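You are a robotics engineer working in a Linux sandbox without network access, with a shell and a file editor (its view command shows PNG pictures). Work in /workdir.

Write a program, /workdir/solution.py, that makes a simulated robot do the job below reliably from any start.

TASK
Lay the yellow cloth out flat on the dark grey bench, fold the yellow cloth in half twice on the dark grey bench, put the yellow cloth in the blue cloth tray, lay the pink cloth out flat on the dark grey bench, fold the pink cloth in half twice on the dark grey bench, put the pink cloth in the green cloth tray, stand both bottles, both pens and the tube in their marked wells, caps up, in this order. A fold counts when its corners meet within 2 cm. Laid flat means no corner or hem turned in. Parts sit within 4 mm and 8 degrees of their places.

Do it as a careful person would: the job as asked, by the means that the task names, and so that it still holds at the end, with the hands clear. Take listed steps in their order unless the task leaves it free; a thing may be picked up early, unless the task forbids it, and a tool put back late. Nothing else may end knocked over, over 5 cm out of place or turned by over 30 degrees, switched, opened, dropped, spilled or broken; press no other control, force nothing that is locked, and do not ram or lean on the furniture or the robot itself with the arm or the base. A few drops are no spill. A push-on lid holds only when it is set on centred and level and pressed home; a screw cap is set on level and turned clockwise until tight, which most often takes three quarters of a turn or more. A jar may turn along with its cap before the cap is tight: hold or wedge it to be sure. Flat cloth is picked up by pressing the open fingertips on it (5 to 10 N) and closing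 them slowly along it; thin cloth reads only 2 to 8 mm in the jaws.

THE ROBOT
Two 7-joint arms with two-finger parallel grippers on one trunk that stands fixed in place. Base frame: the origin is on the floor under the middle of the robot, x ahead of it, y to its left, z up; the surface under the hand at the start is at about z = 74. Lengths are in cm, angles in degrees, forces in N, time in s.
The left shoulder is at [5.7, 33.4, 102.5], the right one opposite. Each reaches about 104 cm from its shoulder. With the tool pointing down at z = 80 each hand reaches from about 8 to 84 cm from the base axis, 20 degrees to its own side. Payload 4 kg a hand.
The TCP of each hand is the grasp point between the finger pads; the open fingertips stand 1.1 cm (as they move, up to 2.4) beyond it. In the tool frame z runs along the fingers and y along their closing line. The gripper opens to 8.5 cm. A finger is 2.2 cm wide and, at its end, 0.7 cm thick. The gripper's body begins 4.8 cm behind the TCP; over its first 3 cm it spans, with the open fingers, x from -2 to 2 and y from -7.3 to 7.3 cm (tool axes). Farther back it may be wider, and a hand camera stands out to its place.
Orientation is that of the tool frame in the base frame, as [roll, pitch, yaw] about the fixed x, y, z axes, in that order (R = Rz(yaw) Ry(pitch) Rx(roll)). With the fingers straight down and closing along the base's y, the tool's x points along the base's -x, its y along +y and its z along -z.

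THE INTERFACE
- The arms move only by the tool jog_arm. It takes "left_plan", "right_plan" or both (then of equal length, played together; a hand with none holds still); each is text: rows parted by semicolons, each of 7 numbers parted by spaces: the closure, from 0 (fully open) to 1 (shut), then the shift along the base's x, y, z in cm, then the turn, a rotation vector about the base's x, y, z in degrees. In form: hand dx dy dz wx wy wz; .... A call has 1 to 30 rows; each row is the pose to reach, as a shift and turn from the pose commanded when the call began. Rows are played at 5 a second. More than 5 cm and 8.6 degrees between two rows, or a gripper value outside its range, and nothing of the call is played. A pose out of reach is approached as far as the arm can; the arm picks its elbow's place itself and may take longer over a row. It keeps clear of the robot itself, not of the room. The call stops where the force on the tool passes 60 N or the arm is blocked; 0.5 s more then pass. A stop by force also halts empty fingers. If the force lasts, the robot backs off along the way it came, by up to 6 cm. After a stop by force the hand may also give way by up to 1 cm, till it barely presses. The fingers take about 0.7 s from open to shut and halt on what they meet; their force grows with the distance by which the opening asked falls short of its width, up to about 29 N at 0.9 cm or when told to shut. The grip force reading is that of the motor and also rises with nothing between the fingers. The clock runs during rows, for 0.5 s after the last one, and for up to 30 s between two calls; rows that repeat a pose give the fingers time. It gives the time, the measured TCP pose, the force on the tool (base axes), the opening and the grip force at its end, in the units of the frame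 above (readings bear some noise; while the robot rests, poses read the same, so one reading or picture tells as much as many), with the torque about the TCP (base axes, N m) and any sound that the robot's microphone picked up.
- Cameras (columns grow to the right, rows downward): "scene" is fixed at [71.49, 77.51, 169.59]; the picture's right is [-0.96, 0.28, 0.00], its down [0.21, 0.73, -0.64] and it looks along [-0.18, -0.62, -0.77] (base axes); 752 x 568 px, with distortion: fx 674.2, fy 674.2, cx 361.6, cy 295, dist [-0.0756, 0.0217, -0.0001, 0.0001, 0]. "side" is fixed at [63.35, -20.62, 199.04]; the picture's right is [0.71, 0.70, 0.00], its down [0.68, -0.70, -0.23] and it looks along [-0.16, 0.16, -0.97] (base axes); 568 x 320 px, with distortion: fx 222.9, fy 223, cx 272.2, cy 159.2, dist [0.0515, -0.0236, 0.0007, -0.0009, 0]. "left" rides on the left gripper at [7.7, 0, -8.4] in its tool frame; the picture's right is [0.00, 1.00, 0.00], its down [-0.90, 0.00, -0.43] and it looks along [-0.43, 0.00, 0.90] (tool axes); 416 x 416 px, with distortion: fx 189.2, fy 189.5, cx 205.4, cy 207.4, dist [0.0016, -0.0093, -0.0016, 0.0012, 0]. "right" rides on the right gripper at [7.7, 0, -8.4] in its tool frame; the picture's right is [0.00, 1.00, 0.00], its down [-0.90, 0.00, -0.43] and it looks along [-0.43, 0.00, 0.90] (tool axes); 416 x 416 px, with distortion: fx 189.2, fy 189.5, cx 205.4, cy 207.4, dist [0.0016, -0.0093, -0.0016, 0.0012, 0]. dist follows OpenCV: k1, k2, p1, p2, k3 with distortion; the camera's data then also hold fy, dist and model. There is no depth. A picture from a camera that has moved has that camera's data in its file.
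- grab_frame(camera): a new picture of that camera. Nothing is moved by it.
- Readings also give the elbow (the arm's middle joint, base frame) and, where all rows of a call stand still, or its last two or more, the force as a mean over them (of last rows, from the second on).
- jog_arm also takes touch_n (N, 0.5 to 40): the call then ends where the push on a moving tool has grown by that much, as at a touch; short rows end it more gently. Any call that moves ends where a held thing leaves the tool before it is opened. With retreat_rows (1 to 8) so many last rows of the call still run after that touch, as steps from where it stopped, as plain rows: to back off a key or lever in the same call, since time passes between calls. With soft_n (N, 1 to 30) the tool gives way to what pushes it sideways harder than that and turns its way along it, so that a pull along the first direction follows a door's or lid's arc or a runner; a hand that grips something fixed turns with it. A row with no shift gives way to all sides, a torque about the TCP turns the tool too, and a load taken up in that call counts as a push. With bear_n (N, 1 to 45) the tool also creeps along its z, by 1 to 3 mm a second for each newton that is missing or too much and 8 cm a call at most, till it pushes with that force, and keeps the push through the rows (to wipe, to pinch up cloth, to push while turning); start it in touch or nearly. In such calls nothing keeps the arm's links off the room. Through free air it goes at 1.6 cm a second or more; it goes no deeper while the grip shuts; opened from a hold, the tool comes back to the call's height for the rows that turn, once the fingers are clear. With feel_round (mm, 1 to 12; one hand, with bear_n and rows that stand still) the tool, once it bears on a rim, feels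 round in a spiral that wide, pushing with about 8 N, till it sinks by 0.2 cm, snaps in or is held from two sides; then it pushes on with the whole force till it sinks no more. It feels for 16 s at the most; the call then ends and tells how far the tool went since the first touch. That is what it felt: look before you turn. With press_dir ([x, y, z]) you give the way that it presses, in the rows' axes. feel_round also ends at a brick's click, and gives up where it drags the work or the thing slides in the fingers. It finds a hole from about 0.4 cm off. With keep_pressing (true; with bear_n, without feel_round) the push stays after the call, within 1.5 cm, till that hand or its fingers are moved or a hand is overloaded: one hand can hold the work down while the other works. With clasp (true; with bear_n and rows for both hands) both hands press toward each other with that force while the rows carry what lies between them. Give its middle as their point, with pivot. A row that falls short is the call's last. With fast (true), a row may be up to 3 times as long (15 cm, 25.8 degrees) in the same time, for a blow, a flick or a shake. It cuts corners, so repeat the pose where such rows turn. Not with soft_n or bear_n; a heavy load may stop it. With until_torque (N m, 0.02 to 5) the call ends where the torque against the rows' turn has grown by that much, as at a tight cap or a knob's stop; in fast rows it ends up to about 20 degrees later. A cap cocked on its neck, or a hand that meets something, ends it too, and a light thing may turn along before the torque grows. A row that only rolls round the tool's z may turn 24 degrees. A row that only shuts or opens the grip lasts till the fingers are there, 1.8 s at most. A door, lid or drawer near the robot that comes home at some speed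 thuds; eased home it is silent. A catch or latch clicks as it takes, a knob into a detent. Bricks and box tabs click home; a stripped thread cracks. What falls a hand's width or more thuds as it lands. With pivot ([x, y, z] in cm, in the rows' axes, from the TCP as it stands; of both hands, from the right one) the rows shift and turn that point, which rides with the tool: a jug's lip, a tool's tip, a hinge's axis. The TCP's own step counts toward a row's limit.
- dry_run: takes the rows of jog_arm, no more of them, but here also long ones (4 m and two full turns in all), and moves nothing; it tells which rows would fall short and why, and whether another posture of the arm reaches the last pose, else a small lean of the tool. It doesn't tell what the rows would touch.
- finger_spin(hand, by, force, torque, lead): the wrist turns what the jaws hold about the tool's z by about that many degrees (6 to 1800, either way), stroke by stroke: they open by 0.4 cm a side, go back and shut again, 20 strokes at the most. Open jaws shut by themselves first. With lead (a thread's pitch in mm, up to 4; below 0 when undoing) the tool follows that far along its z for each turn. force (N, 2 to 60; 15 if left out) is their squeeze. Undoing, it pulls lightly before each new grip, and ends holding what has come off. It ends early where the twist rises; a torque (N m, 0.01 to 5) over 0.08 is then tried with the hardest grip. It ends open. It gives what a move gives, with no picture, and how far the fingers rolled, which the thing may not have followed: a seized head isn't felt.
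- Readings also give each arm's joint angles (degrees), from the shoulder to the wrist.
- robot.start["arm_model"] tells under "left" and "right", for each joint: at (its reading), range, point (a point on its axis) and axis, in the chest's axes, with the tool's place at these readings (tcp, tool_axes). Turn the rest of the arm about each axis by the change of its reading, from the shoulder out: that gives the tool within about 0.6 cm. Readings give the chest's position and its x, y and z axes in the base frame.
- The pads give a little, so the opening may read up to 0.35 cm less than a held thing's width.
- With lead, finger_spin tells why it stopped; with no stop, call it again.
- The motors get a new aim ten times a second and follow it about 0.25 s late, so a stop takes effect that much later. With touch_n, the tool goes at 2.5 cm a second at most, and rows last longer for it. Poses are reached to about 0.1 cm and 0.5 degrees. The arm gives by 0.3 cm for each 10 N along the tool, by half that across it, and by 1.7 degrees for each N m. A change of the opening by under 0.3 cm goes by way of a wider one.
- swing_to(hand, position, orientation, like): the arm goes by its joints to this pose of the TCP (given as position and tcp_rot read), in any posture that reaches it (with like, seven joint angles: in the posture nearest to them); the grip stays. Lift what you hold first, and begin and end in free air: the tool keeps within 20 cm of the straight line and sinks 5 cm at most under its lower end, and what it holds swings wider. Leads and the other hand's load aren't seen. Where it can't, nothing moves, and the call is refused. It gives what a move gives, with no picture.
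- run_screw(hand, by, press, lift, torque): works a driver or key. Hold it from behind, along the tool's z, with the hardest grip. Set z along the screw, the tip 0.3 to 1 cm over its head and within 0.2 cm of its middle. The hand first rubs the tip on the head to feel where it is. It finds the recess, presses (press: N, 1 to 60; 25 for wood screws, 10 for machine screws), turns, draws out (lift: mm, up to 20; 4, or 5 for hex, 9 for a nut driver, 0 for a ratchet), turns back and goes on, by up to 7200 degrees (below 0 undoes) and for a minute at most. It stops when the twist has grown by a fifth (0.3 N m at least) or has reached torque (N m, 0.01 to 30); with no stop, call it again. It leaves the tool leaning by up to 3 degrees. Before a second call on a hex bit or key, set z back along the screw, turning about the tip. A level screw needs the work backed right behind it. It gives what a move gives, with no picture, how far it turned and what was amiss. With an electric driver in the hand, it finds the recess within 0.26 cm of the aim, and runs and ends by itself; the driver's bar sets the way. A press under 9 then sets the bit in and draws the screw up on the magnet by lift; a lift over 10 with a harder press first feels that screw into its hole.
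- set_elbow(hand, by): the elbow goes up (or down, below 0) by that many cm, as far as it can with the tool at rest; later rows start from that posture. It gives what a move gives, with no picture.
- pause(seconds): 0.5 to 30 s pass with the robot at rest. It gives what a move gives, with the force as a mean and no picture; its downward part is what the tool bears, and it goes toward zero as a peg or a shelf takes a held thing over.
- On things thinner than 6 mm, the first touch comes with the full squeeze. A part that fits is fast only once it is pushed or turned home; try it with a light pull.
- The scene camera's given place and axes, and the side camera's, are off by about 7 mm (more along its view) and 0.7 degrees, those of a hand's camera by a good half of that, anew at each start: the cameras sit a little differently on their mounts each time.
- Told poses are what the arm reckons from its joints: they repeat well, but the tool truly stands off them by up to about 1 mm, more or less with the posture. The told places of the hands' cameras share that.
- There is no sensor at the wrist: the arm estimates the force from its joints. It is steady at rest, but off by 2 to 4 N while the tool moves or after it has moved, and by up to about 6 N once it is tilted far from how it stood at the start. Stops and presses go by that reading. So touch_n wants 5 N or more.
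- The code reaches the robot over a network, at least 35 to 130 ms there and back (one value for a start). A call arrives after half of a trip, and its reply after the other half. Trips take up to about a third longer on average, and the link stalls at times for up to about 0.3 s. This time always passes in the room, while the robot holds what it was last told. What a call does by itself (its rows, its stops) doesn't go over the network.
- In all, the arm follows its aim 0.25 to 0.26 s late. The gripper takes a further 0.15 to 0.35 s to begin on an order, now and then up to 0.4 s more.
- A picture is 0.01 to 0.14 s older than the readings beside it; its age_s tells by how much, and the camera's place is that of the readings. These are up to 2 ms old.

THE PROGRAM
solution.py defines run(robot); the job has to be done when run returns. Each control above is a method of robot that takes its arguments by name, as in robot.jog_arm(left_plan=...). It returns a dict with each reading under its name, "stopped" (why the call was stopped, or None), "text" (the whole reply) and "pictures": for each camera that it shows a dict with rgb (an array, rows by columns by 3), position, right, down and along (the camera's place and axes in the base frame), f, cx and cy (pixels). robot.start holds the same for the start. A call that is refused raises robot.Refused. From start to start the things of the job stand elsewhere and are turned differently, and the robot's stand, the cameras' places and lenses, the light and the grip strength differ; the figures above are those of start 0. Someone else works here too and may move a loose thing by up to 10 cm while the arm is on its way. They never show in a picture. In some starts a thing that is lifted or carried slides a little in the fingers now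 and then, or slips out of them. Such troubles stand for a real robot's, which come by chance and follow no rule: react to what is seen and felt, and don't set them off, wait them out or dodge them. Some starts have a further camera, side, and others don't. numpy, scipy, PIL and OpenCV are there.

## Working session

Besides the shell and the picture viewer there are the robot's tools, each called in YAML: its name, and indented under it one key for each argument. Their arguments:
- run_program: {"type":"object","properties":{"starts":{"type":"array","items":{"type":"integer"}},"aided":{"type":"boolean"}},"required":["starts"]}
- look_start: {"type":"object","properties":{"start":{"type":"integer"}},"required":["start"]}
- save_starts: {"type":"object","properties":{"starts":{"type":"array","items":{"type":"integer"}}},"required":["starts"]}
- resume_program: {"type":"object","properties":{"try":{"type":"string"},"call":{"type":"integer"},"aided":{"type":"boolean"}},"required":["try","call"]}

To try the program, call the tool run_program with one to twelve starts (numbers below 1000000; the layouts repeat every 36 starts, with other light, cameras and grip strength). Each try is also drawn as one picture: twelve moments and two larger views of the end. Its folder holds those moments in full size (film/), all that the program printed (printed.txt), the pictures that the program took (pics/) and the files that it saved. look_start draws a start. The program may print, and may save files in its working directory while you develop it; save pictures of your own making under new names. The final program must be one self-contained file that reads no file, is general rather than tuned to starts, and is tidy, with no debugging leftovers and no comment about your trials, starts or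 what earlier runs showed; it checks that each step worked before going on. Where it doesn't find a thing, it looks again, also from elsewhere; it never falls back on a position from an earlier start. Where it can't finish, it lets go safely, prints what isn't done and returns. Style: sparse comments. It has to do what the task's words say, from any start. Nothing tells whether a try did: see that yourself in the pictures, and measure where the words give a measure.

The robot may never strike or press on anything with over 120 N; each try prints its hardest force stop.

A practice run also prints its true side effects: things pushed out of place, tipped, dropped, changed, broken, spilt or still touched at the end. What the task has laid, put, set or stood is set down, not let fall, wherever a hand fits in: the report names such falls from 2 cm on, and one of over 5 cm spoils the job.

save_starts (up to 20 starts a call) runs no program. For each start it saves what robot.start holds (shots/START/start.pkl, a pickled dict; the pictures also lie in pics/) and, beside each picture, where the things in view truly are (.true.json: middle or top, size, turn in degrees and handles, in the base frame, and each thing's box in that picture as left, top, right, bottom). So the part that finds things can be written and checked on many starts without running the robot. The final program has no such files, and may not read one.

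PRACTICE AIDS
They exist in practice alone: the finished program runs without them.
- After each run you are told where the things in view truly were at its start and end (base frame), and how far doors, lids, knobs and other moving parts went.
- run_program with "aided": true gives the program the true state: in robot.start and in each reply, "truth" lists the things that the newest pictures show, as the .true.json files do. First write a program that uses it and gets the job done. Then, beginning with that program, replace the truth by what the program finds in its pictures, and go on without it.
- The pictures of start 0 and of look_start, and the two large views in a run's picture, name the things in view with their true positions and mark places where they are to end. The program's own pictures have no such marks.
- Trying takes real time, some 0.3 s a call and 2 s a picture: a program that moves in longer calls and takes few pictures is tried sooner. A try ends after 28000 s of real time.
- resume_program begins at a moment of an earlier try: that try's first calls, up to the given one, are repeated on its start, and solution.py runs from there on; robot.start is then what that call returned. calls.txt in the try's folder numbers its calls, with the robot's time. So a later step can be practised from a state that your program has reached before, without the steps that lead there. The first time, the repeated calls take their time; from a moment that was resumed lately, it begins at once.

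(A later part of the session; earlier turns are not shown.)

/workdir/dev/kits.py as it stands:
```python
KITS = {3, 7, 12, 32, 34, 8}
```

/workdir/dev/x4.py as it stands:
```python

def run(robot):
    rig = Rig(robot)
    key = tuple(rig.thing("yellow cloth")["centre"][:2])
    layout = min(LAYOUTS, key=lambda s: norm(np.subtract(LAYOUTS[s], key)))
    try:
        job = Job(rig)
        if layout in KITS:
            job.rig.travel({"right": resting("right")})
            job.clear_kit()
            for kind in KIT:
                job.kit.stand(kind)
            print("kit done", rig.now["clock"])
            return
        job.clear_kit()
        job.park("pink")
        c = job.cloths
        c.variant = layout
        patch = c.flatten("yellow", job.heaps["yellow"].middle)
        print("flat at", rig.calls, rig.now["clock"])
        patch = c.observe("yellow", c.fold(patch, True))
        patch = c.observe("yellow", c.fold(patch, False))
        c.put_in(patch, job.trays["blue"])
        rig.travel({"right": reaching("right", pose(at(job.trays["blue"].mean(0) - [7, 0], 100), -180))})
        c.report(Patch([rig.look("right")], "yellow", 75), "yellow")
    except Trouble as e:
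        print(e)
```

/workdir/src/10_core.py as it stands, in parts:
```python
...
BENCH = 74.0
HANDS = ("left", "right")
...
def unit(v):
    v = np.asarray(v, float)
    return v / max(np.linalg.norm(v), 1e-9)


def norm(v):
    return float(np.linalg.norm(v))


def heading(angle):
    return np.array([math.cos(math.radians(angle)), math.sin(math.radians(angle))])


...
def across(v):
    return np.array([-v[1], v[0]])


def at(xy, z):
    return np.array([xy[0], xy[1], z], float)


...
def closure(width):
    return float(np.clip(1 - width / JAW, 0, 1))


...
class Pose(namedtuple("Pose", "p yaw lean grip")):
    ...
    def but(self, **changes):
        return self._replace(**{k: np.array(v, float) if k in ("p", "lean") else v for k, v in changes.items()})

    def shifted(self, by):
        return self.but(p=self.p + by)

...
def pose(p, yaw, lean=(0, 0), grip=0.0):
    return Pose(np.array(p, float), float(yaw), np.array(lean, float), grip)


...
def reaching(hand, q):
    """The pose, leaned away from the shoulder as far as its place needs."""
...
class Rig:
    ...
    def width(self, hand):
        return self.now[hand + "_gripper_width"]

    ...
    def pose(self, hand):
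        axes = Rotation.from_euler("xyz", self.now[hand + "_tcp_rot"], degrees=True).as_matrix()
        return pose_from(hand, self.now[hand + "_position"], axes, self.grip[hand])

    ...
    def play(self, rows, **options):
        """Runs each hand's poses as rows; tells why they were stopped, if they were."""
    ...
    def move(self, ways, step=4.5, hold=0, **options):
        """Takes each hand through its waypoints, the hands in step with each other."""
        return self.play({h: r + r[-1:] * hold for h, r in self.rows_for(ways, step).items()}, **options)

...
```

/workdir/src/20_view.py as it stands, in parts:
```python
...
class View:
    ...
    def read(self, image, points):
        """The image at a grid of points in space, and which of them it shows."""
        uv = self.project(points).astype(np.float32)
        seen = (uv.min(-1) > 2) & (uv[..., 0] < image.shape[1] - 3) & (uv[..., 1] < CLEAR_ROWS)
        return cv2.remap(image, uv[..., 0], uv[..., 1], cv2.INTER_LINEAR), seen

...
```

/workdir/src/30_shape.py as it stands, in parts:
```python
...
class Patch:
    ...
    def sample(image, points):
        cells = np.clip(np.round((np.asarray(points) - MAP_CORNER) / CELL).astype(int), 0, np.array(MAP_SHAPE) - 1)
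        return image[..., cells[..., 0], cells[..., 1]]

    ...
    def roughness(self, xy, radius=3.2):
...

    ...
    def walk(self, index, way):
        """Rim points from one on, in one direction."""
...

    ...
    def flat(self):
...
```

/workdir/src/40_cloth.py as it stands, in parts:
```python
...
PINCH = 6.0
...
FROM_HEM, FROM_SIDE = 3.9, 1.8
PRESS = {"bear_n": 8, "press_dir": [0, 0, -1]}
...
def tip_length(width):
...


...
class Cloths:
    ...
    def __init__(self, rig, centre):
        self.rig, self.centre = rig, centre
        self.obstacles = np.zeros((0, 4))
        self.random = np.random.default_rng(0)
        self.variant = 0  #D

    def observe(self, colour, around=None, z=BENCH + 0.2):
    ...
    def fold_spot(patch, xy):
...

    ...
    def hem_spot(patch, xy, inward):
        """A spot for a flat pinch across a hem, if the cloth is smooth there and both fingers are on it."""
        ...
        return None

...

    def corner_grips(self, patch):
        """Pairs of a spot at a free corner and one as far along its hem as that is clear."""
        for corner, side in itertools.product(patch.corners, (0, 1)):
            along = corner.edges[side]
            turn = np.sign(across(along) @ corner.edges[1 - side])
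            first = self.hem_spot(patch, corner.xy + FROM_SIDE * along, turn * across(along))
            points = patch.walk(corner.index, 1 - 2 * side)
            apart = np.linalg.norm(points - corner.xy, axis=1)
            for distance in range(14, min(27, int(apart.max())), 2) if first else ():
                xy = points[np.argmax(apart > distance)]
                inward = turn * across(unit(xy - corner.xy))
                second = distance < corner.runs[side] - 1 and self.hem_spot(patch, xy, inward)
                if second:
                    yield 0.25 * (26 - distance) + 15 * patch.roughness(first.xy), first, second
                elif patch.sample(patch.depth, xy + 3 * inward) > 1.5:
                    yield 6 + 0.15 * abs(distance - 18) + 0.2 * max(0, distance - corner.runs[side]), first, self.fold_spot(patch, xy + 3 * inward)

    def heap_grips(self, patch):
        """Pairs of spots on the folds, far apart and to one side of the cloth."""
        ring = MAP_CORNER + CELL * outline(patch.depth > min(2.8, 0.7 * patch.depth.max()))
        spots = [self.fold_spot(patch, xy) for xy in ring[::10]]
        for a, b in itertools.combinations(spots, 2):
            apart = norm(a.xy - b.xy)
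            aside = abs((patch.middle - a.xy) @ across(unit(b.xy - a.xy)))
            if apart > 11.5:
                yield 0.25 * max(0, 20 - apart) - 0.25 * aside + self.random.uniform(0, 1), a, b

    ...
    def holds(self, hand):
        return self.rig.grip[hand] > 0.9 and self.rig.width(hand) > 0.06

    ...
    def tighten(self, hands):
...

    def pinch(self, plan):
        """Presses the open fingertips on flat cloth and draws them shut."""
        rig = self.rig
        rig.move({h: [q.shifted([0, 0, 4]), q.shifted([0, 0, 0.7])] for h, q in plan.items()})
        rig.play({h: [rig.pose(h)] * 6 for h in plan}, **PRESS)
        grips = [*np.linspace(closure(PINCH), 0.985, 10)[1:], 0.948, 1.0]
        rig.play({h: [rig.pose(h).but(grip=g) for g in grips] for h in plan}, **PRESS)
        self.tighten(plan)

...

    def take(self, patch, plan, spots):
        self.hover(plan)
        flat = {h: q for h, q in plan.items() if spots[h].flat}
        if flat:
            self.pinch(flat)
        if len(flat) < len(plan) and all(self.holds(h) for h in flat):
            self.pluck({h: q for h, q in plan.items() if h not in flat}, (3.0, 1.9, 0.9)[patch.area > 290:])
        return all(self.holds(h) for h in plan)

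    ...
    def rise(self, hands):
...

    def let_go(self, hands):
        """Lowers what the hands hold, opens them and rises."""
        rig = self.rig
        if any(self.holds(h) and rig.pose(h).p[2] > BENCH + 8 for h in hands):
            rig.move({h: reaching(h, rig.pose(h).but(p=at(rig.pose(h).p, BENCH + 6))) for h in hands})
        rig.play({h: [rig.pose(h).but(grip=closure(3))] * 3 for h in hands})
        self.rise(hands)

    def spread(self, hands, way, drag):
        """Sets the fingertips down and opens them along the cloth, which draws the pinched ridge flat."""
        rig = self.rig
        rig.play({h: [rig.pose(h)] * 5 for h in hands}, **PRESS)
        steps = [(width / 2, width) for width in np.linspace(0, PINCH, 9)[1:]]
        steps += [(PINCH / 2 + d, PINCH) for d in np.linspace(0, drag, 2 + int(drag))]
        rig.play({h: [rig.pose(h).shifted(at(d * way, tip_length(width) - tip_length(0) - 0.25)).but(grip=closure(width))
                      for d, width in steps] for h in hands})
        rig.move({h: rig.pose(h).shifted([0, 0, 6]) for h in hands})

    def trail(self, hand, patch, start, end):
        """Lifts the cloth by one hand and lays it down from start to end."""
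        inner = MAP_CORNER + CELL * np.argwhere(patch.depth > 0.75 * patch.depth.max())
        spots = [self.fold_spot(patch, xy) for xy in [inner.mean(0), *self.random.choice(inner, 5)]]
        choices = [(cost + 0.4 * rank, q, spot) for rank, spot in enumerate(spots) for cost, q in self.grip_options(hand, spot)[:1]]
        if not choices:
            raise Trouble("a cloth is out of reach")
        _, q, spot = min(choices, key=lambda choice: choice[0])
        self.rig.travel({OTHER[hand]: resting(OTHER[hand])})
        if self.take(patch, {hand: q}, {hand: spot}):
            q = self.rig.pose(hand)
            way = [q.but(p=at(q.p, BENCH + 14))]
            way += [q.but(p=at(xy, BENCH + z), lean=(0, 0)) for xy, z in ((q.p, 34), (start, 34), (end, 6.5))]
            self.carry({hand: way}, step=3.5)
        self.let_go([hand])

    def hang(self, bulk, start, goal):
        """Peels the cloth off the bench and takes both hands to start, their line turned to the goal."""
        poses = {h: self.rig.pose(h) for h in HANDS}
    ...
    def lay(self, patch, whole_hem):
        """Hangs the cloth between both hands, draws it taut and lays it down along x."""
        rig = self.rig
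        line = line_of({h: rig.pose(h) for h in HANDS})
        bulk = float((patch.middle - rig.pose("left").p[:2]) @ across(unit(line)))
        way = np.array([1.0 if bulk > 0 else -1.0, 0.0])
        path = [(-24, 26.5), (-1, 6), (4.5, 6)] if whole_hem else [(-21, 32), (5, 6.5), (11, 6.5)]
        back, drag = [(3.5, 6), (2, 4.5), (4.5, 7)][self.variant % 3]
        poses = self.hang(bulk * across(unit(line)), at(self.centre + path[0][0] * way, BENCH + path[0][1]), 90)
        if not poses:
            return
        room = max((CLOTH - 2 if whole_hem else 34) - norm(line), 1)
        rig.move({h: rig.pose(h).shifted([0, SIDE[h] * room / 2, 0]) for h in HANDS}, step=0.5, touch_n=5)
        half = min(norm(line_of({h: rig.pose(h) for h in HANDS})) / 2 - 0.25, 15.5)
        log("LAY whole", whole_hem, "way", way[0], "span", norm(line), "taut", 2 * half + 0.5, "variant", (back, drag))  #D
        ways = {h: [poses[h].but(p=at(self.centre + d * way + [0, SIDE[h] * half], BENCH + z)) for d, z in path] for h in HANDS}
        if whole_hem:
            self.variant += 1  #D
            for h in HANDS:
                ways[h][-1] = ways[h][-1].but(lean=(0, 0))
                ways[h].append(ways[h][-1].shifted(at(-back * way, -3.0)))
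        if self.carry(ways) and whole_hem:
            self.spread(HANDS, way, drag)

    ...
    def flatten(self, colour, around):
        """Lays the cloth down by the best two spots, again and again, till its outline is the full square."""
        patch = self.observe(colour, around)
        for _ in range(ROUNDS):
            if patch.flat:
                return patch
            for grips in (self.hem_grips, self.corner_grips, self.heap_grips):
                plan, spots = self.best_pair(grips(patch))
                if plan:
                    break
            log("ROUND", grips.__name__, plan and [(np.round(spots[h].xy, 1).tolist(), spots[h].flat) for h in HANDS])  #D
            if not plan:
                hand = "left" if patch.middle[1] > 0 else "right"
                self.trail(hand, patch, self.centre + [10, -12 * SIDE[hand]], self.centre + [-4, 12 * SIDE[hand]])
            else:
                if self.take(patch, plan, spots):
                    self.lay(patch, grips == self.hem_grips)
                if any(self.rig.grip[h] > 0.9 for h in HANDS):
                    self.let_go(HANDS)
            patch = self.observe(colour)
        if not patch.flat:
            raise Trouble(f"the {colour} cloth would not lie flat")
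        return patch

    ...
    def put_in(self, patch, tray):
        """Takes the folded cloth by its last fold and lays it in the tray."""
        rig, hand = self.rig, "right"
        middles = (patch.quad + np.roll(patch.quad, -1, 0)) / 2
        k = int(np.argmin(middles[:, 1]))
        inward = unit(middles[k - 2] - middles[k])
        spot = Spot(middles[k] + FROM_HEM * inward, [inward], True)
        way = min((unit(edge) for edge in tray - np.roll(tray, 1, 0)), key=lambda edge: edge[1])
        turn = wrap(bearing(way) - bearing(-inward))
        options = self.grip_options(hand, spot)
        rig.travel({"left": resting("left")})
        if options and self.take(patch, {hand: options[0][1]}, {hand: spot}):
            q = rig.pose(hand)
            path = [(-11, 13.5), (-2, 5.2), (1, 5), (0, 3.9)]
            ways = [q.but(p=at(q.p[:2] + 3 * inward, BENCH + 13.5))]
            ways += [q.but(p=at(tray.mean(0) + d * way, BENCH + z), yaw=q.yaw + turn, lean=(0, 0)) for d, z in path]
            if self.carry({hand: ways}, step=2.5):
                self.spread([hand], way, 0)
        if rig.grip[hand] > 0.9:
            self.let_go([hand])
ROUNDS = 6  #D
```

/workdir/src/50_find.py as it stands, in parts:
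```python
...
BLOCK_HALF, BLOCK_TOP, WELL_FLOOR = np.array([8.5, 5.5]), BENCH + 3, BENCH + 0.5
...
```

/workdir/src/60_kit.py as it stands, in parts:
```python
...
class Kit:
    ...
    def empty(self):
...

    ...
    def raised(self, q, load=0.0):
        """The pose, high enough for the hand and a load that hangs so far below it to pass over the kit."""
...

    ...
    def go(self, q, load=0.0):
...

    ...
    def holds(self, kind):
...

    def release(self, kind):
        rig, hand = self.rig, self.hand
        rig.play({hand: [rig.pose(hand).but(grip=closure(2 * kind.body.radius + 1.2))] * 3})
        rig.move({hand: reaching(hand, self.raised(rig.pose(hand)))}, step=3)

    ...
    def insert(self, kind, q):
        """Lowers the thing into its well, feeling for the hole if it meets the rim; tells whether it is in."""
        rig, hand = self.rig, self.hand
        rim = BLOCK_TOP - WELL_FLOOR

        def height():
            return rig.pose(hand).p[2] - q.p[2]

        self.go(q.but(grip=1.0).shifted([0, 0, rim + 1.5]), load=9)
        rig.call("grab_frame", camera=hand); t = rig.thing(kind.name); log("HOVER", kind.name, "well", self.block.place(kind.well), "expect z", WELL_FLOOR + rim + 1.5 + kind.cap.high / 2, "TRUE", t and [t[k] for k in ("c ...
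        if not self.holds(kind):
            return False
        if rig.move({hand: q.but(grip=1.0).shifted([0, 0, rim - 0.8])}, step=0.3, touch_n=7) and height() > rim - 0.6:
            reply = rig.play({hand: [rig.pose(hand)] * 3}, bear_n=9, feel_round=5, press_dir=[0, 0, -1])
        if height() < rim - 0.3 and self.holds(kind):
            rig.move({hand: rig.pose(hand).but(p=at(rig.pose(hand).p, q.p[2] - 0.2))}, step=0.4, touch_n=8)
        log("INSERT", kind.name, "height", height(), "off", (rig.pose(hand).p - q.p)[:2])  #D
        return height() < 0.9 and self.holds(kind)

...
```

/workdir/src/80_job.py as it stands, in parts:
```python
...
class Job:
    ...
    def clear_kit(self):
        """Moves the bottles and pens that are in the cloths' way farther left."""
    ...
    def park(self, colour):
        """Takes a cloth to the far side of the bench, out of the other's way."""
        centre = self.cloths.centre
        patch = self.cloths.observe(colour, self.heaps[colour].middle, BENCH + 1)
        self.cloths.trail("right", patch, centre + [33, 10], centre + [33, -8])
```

```bash
cd /workdir && cat > dev/ed.py <<'E'
def sub(p,a,b):
    p='/workdir/src/'+p if '/' not in p else p
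    s=open(p).read(); assert s.count(a)==1,(p,s.count(a),a); open(p,'w').write(s.replace(a,b))
def between(p,a,b,new):
    p='/workdir/src/'+p if '/' not in p else p
    s=open(p).read(); i=s.index(a); j=s.index(b,i) if b else len(s); open(p,'w').write(s[:i]+new+s[j:])
E
python3 - <<'E'
exec(open('/workdir/dev/ed.py').read())
p='60_kit.py'
sub(p,'''        self.go(q.but(grip=1.0).shifted([0, 0, rim + 1.5]), load=9)
''','''        q = q.but(grip=1.0)
        self.go(reaching(hand, self.raised(q, q.p[2] - WELL_FLOOR)), load=9)
        if rig.move({hand: q.shifted([0, 0, rim + 1.5])}, step=1, touch_n=9):
            return False
''')
sub(p,"{hand: q.but(grip=1.0).shifted([0, 0, rim - 0.8])}","{hand: q.shifted([0, 0, rim - 0.8])}")
sub(p,"reply = rig.play(","rig.play(")
p='40_cloth.py'
between(p,"    def corner_grips(","    def heap_grips(",'''    def corner_grips(self, patch):
        """Pairs of a spot at a free corner and one far along its hem."""
        for corner, side in itertools.product(patch.corners, (0, 1)):
            along = corner.edges[side]
            turn = np.sign(across(along) @ corner.edges[1 - side])
            first = self.hem_spot(patch, corner.xy + FROM_SIDE * along, turn * across(along))
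            points = patch.walk(corner.index, 1 - 2 * side)
            apart = np.linalg.norm(points - corner.xy, axis=1)
            for distance in np.arange(min(25.5, apart.max() - 0.5), 13, -1.5) if first else ():
                xy = points[np.argmax(apart > distance)]
                inward = turn * across(unit(xy - corner.xy))
                cost = 0.25 * (26 - distance) + 15 * patch.roughness(first.xy) + self.random.uniform(0, 0.5)
                second = distance < corner.runs[side] - 1 and self.hem_spot(patch, xy, inward)
                if second:
                    yield cost, first, second
                elif patch.sample(patch.depth, xy + 3 * inward) > 1.2:
                    yield cost + 1.2 + 0.4 * max(0, distance - corner.runs[side]), first, self.fold_spot(patch, xy + 3 * inward)

''')
between(p,"    def pinch(","    def take(",'''    def shut(self, hands, **options):
        rig = self.rig
        if self.quick:  #D
            grips = [*np.linspace(closure(PINCH), 0.985, 17)[1:], 0.985, 0.985, 0.948, 0.948, 0.948, 1.0, 1.0, 1.0, 1.0]  #D
            rig.play({h: [rig.pose(h).but(grip=g).shifted(at(0.06 * (i % 2) * heading(rig.pose(h).yaw), 0)) for i, g in enumerate(grips)] for h in hands}, **options)  #D
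            return self.tighten(hands)  #D
        grips = [*np.linspace(closure(PINCH), 0.985, 10 if options else 5)[1:], 0.948, 1.0]
        rig.play({h: [rig.pose(h).but(grip=g) for g in grips] for h in hands}, **options)
        self.tighten(hands)

    def pinch(self, plan):
        """Presses the open fingertips on flat cloth and draws them shut."""
        rig = self.rig
        rig.move({h: [q.shifted([0, 0, 4]), q.shifted([0, 0, 0.7])] for h, q in plan.items()})
        rig.play({h: [rig.pose(h)] * 6 for h in plan}, **PRESS)
        self.shut(plan, **PRESS)

    def pluck(self, plan, heights):
        """Takes only the topmost folds, so that no pile is crushed; goes deeper while the fingers stay empty."""
        rig = self.rig
        for height in heights:
            rig.move({h: [rig.pose(h).but(grip=q.grip), q.shifted([0, 0, 6]), q.shifted([0, 0, height])] for h, q in plan.items()})
            self.shut(plan)
            rig.move({h: rig.pose(h).shifted([0, 0, 3.5]) for h in plan}, step=2)
            plan = {h: q for h, q in plan.items() if not self.holds(h)}
            if not plan:
                return
        rig.play({h: [rig.pose(h).but(grip=q.grip)] * 2 for h, q in plan.items()})
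        self.pinch(plan)

''')
sub(p,"self.rig.width(hand) > 0.06","self.rig.width(hand) > 0.09")
between(p,"    def let_go(","    def trail(",'''    def let_go(self, hands):
        """Lays down what the hands hold, along a slope toward the middle of the free space; opens them and rises."""
        rig = self.rig
        held = [rig.pose(h).p for h in hands if self.holds(h)]
        if held and held[0][2] > BENCH + 8:
            drop = held[0][2] - BENCH - 6.5
            slope = [np.sign(self.centre[0] - held[0][0]) * min(drop, 24), 0, -drop]
            rig.move({h: reaching(h, rig.pose(h).shifted(slope)) for h in hands}, step=3)
        rig.play({h: [rig.pose(h).but(grip=closure(3))] * 3 for h in hands})
        self.rise(hands)

    def spread(self, hands, way, lean=0, drag=0):
        """Sets the fingertips down and opens them along the cloth, which draws the pinched ridge flat."""
        rig = self.rig
        rig.play({h: [rig.pose(h)] * 5 for h in hands}, **PRESS)

        def opened(q, width):
            angle, tip = math.radians(lean * width / PINCH), tip_length(width)
            ahead = width + 0.7 + tip * math.sin(angle) - (width / 2 + 0.7) * math.cos(angle)
            up = tip * math.cos(angle) + (width / 2 + 0.5) * math.sin(angle) - tip_length(0) - 0.25
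            return q.but(p=q.p + at(ahead * way, up), lean=-math.degrees(angle) * way, grip=closure(width))

        rig.play({h: [opened(rig.pose(h), width) for width in [*np.linspace(0, PINCH, 9)[1:], PINCH, PINCH]] for h in hands})
        if lean:
            rig.move({h: rig.pose(h).shifted(at(drag * way, 0)) for h in hands}, step=1, **PRESS)
        elif drag:
            rig.move({h: [rig.pose(h).shifted([0, 0, 2.5]), rig.pose(h).shifted(at(1.2 * way, 3.5)).but(grip=closure(1.5)),
                          rig.pose(h).shifted(at(2.4 * way, 3.5)).but(grip=1.0), rig.pose(h).shifted(at(2.4 * way, 1.3)).but(grip=1.0)]
                      for h in hands}, step=1)
            rig.play({h: [rig.pose(h)] * 5 for h in hands}, **PRESS)
            rig.move({h: rig.pose(h).shifted(at(drag * way, 0)) for h in hands}, step=1, **PRESS)
        for _ in range(2):
            if not rig.move({h: rig.pose(h).but(p=at(rig.pose(h).p, BENCH + 8), grip=min(rig.grip[h], 0.85)) for h in hands}):
                break

''')
sub(p,"        back, drag = [(3.5, 6), (2, 4.5), (4.5, 7)][self.variant % 3]\n","        back, lean, drag = [(2.5, 13, 7), (2.5, 0, 7), (1.0, 13, 6), (1.0, 0, 6), (0, 0, 5)][self.variant % 5]\n")
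sub(p,'"variant", (back, drag))','"variant", (back, lean, drag))')
sub(p,"[(-24, 26.5), (-1, 6), (4.5, 6)]","[(-25, 26.5), (-3, 6), (2, 6)]")
sub(p,"self.spread(HANDS, way, drag)","self.spread(HANDS, way, lean, drag)")
sub(p,"self.spread([hand], way, 0)","self.spread([hand], way)")
sub(p,'''            if patch.flat:
                return patch
''','''            self.flats += patch.flat  #D
            if patch.flat and self.flats > 1:
                return patch
''')
sub(p,"        self.variant = 0  #D\n","        self.variant = self.flats = self.quick = 0  #D\n")
sub(p,"ROUNDS = 6","ROUNDS = 7")
p='80_job.py'
sub(p,'''        self.cloths.trail("right", patch, centre + [33, 10], centre + [33, -8])
''','''        room = min([8, *(y - centre[1] - 9 for x, y in self.heaps["yellow"].rim if x > centre[0] + 22)])
        self.cloths.trail("right", patch, centre + [33, max(room, -4)], centre + [33, -8])
''')
sub('/workdir/dev/x4.py','''        job.clear_kit()
        job.park("pink")
        c = job.cloths
        c.variant = layout
''','''        c = job.cloths
        c.variant, c.quick = layout, layout % 2
        job.clear_kit()
        job.park("pink")
''')
E
echo 'KITS = {3, 8, 12}' > dev/kits.py; python3 dev/build.py dev/layouts.py dev/kits.py dev/x4.py; for n in 5 4 3; do (timeout 280 python3 dev/mock.py $n 2>&1 | tail -12); done
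```

```text
  cloth pink stage 0 [ 79.  -10.1]
  cloth yellow stage 1 [49.8 -6.3]
  cloth yellow stage 2 [50.8 -7.1]
  cloth yellow stage 3 [48.  -7.1]
  cloth yellow stage 4 [48.  -7.1]
  cloth yellow stage 5 [48.  -7.1]
  cloth yellow stage 6 [48.  -7.1]
  cloth yellow stage 7 [48.  -7.1]
  cloth yellow stage 8 [48.  -7.1]
the yellow cloth would not lie flat
done clock 287 real 9
  cloth pink stage 0 [79.  -5.1]
  cloth yellow stage 1 [49.8 -1.3]
  cloth yellow stage 2 [50.8 -2.1]
  cloth yellow stage 3 [48.  -2.1]
  cloth yellow stage 4 [48.  -2.1]
  cloth yellow stage 5 [48.  -2.1]
  cloth yellow stage 6 [48.  -2.1]
  cloth yellow stage 7 [48.  -2.1]
  cloth yellow stage 8 [48.  -2.1]
the yellow cloth would not lie flat
done clock 238 real 9
  released alcohol bottle [72.47 30.57 74.3 ] [-0.  0.  1.]
  released cleaner bottle [77.17 27.52 74.25] [-0.  0.  1.]
  released flux pen [71.96 24.76 74.26] [0. 0. 1.]
  released oil pen [76.78 21.65 74.27] [ 0. -0.  1.]
  released swab tube [81.74 24.56 74.3 ] [-0. -0.  1.]
kit done 139.79999999999993
done clock 140 real 8
```

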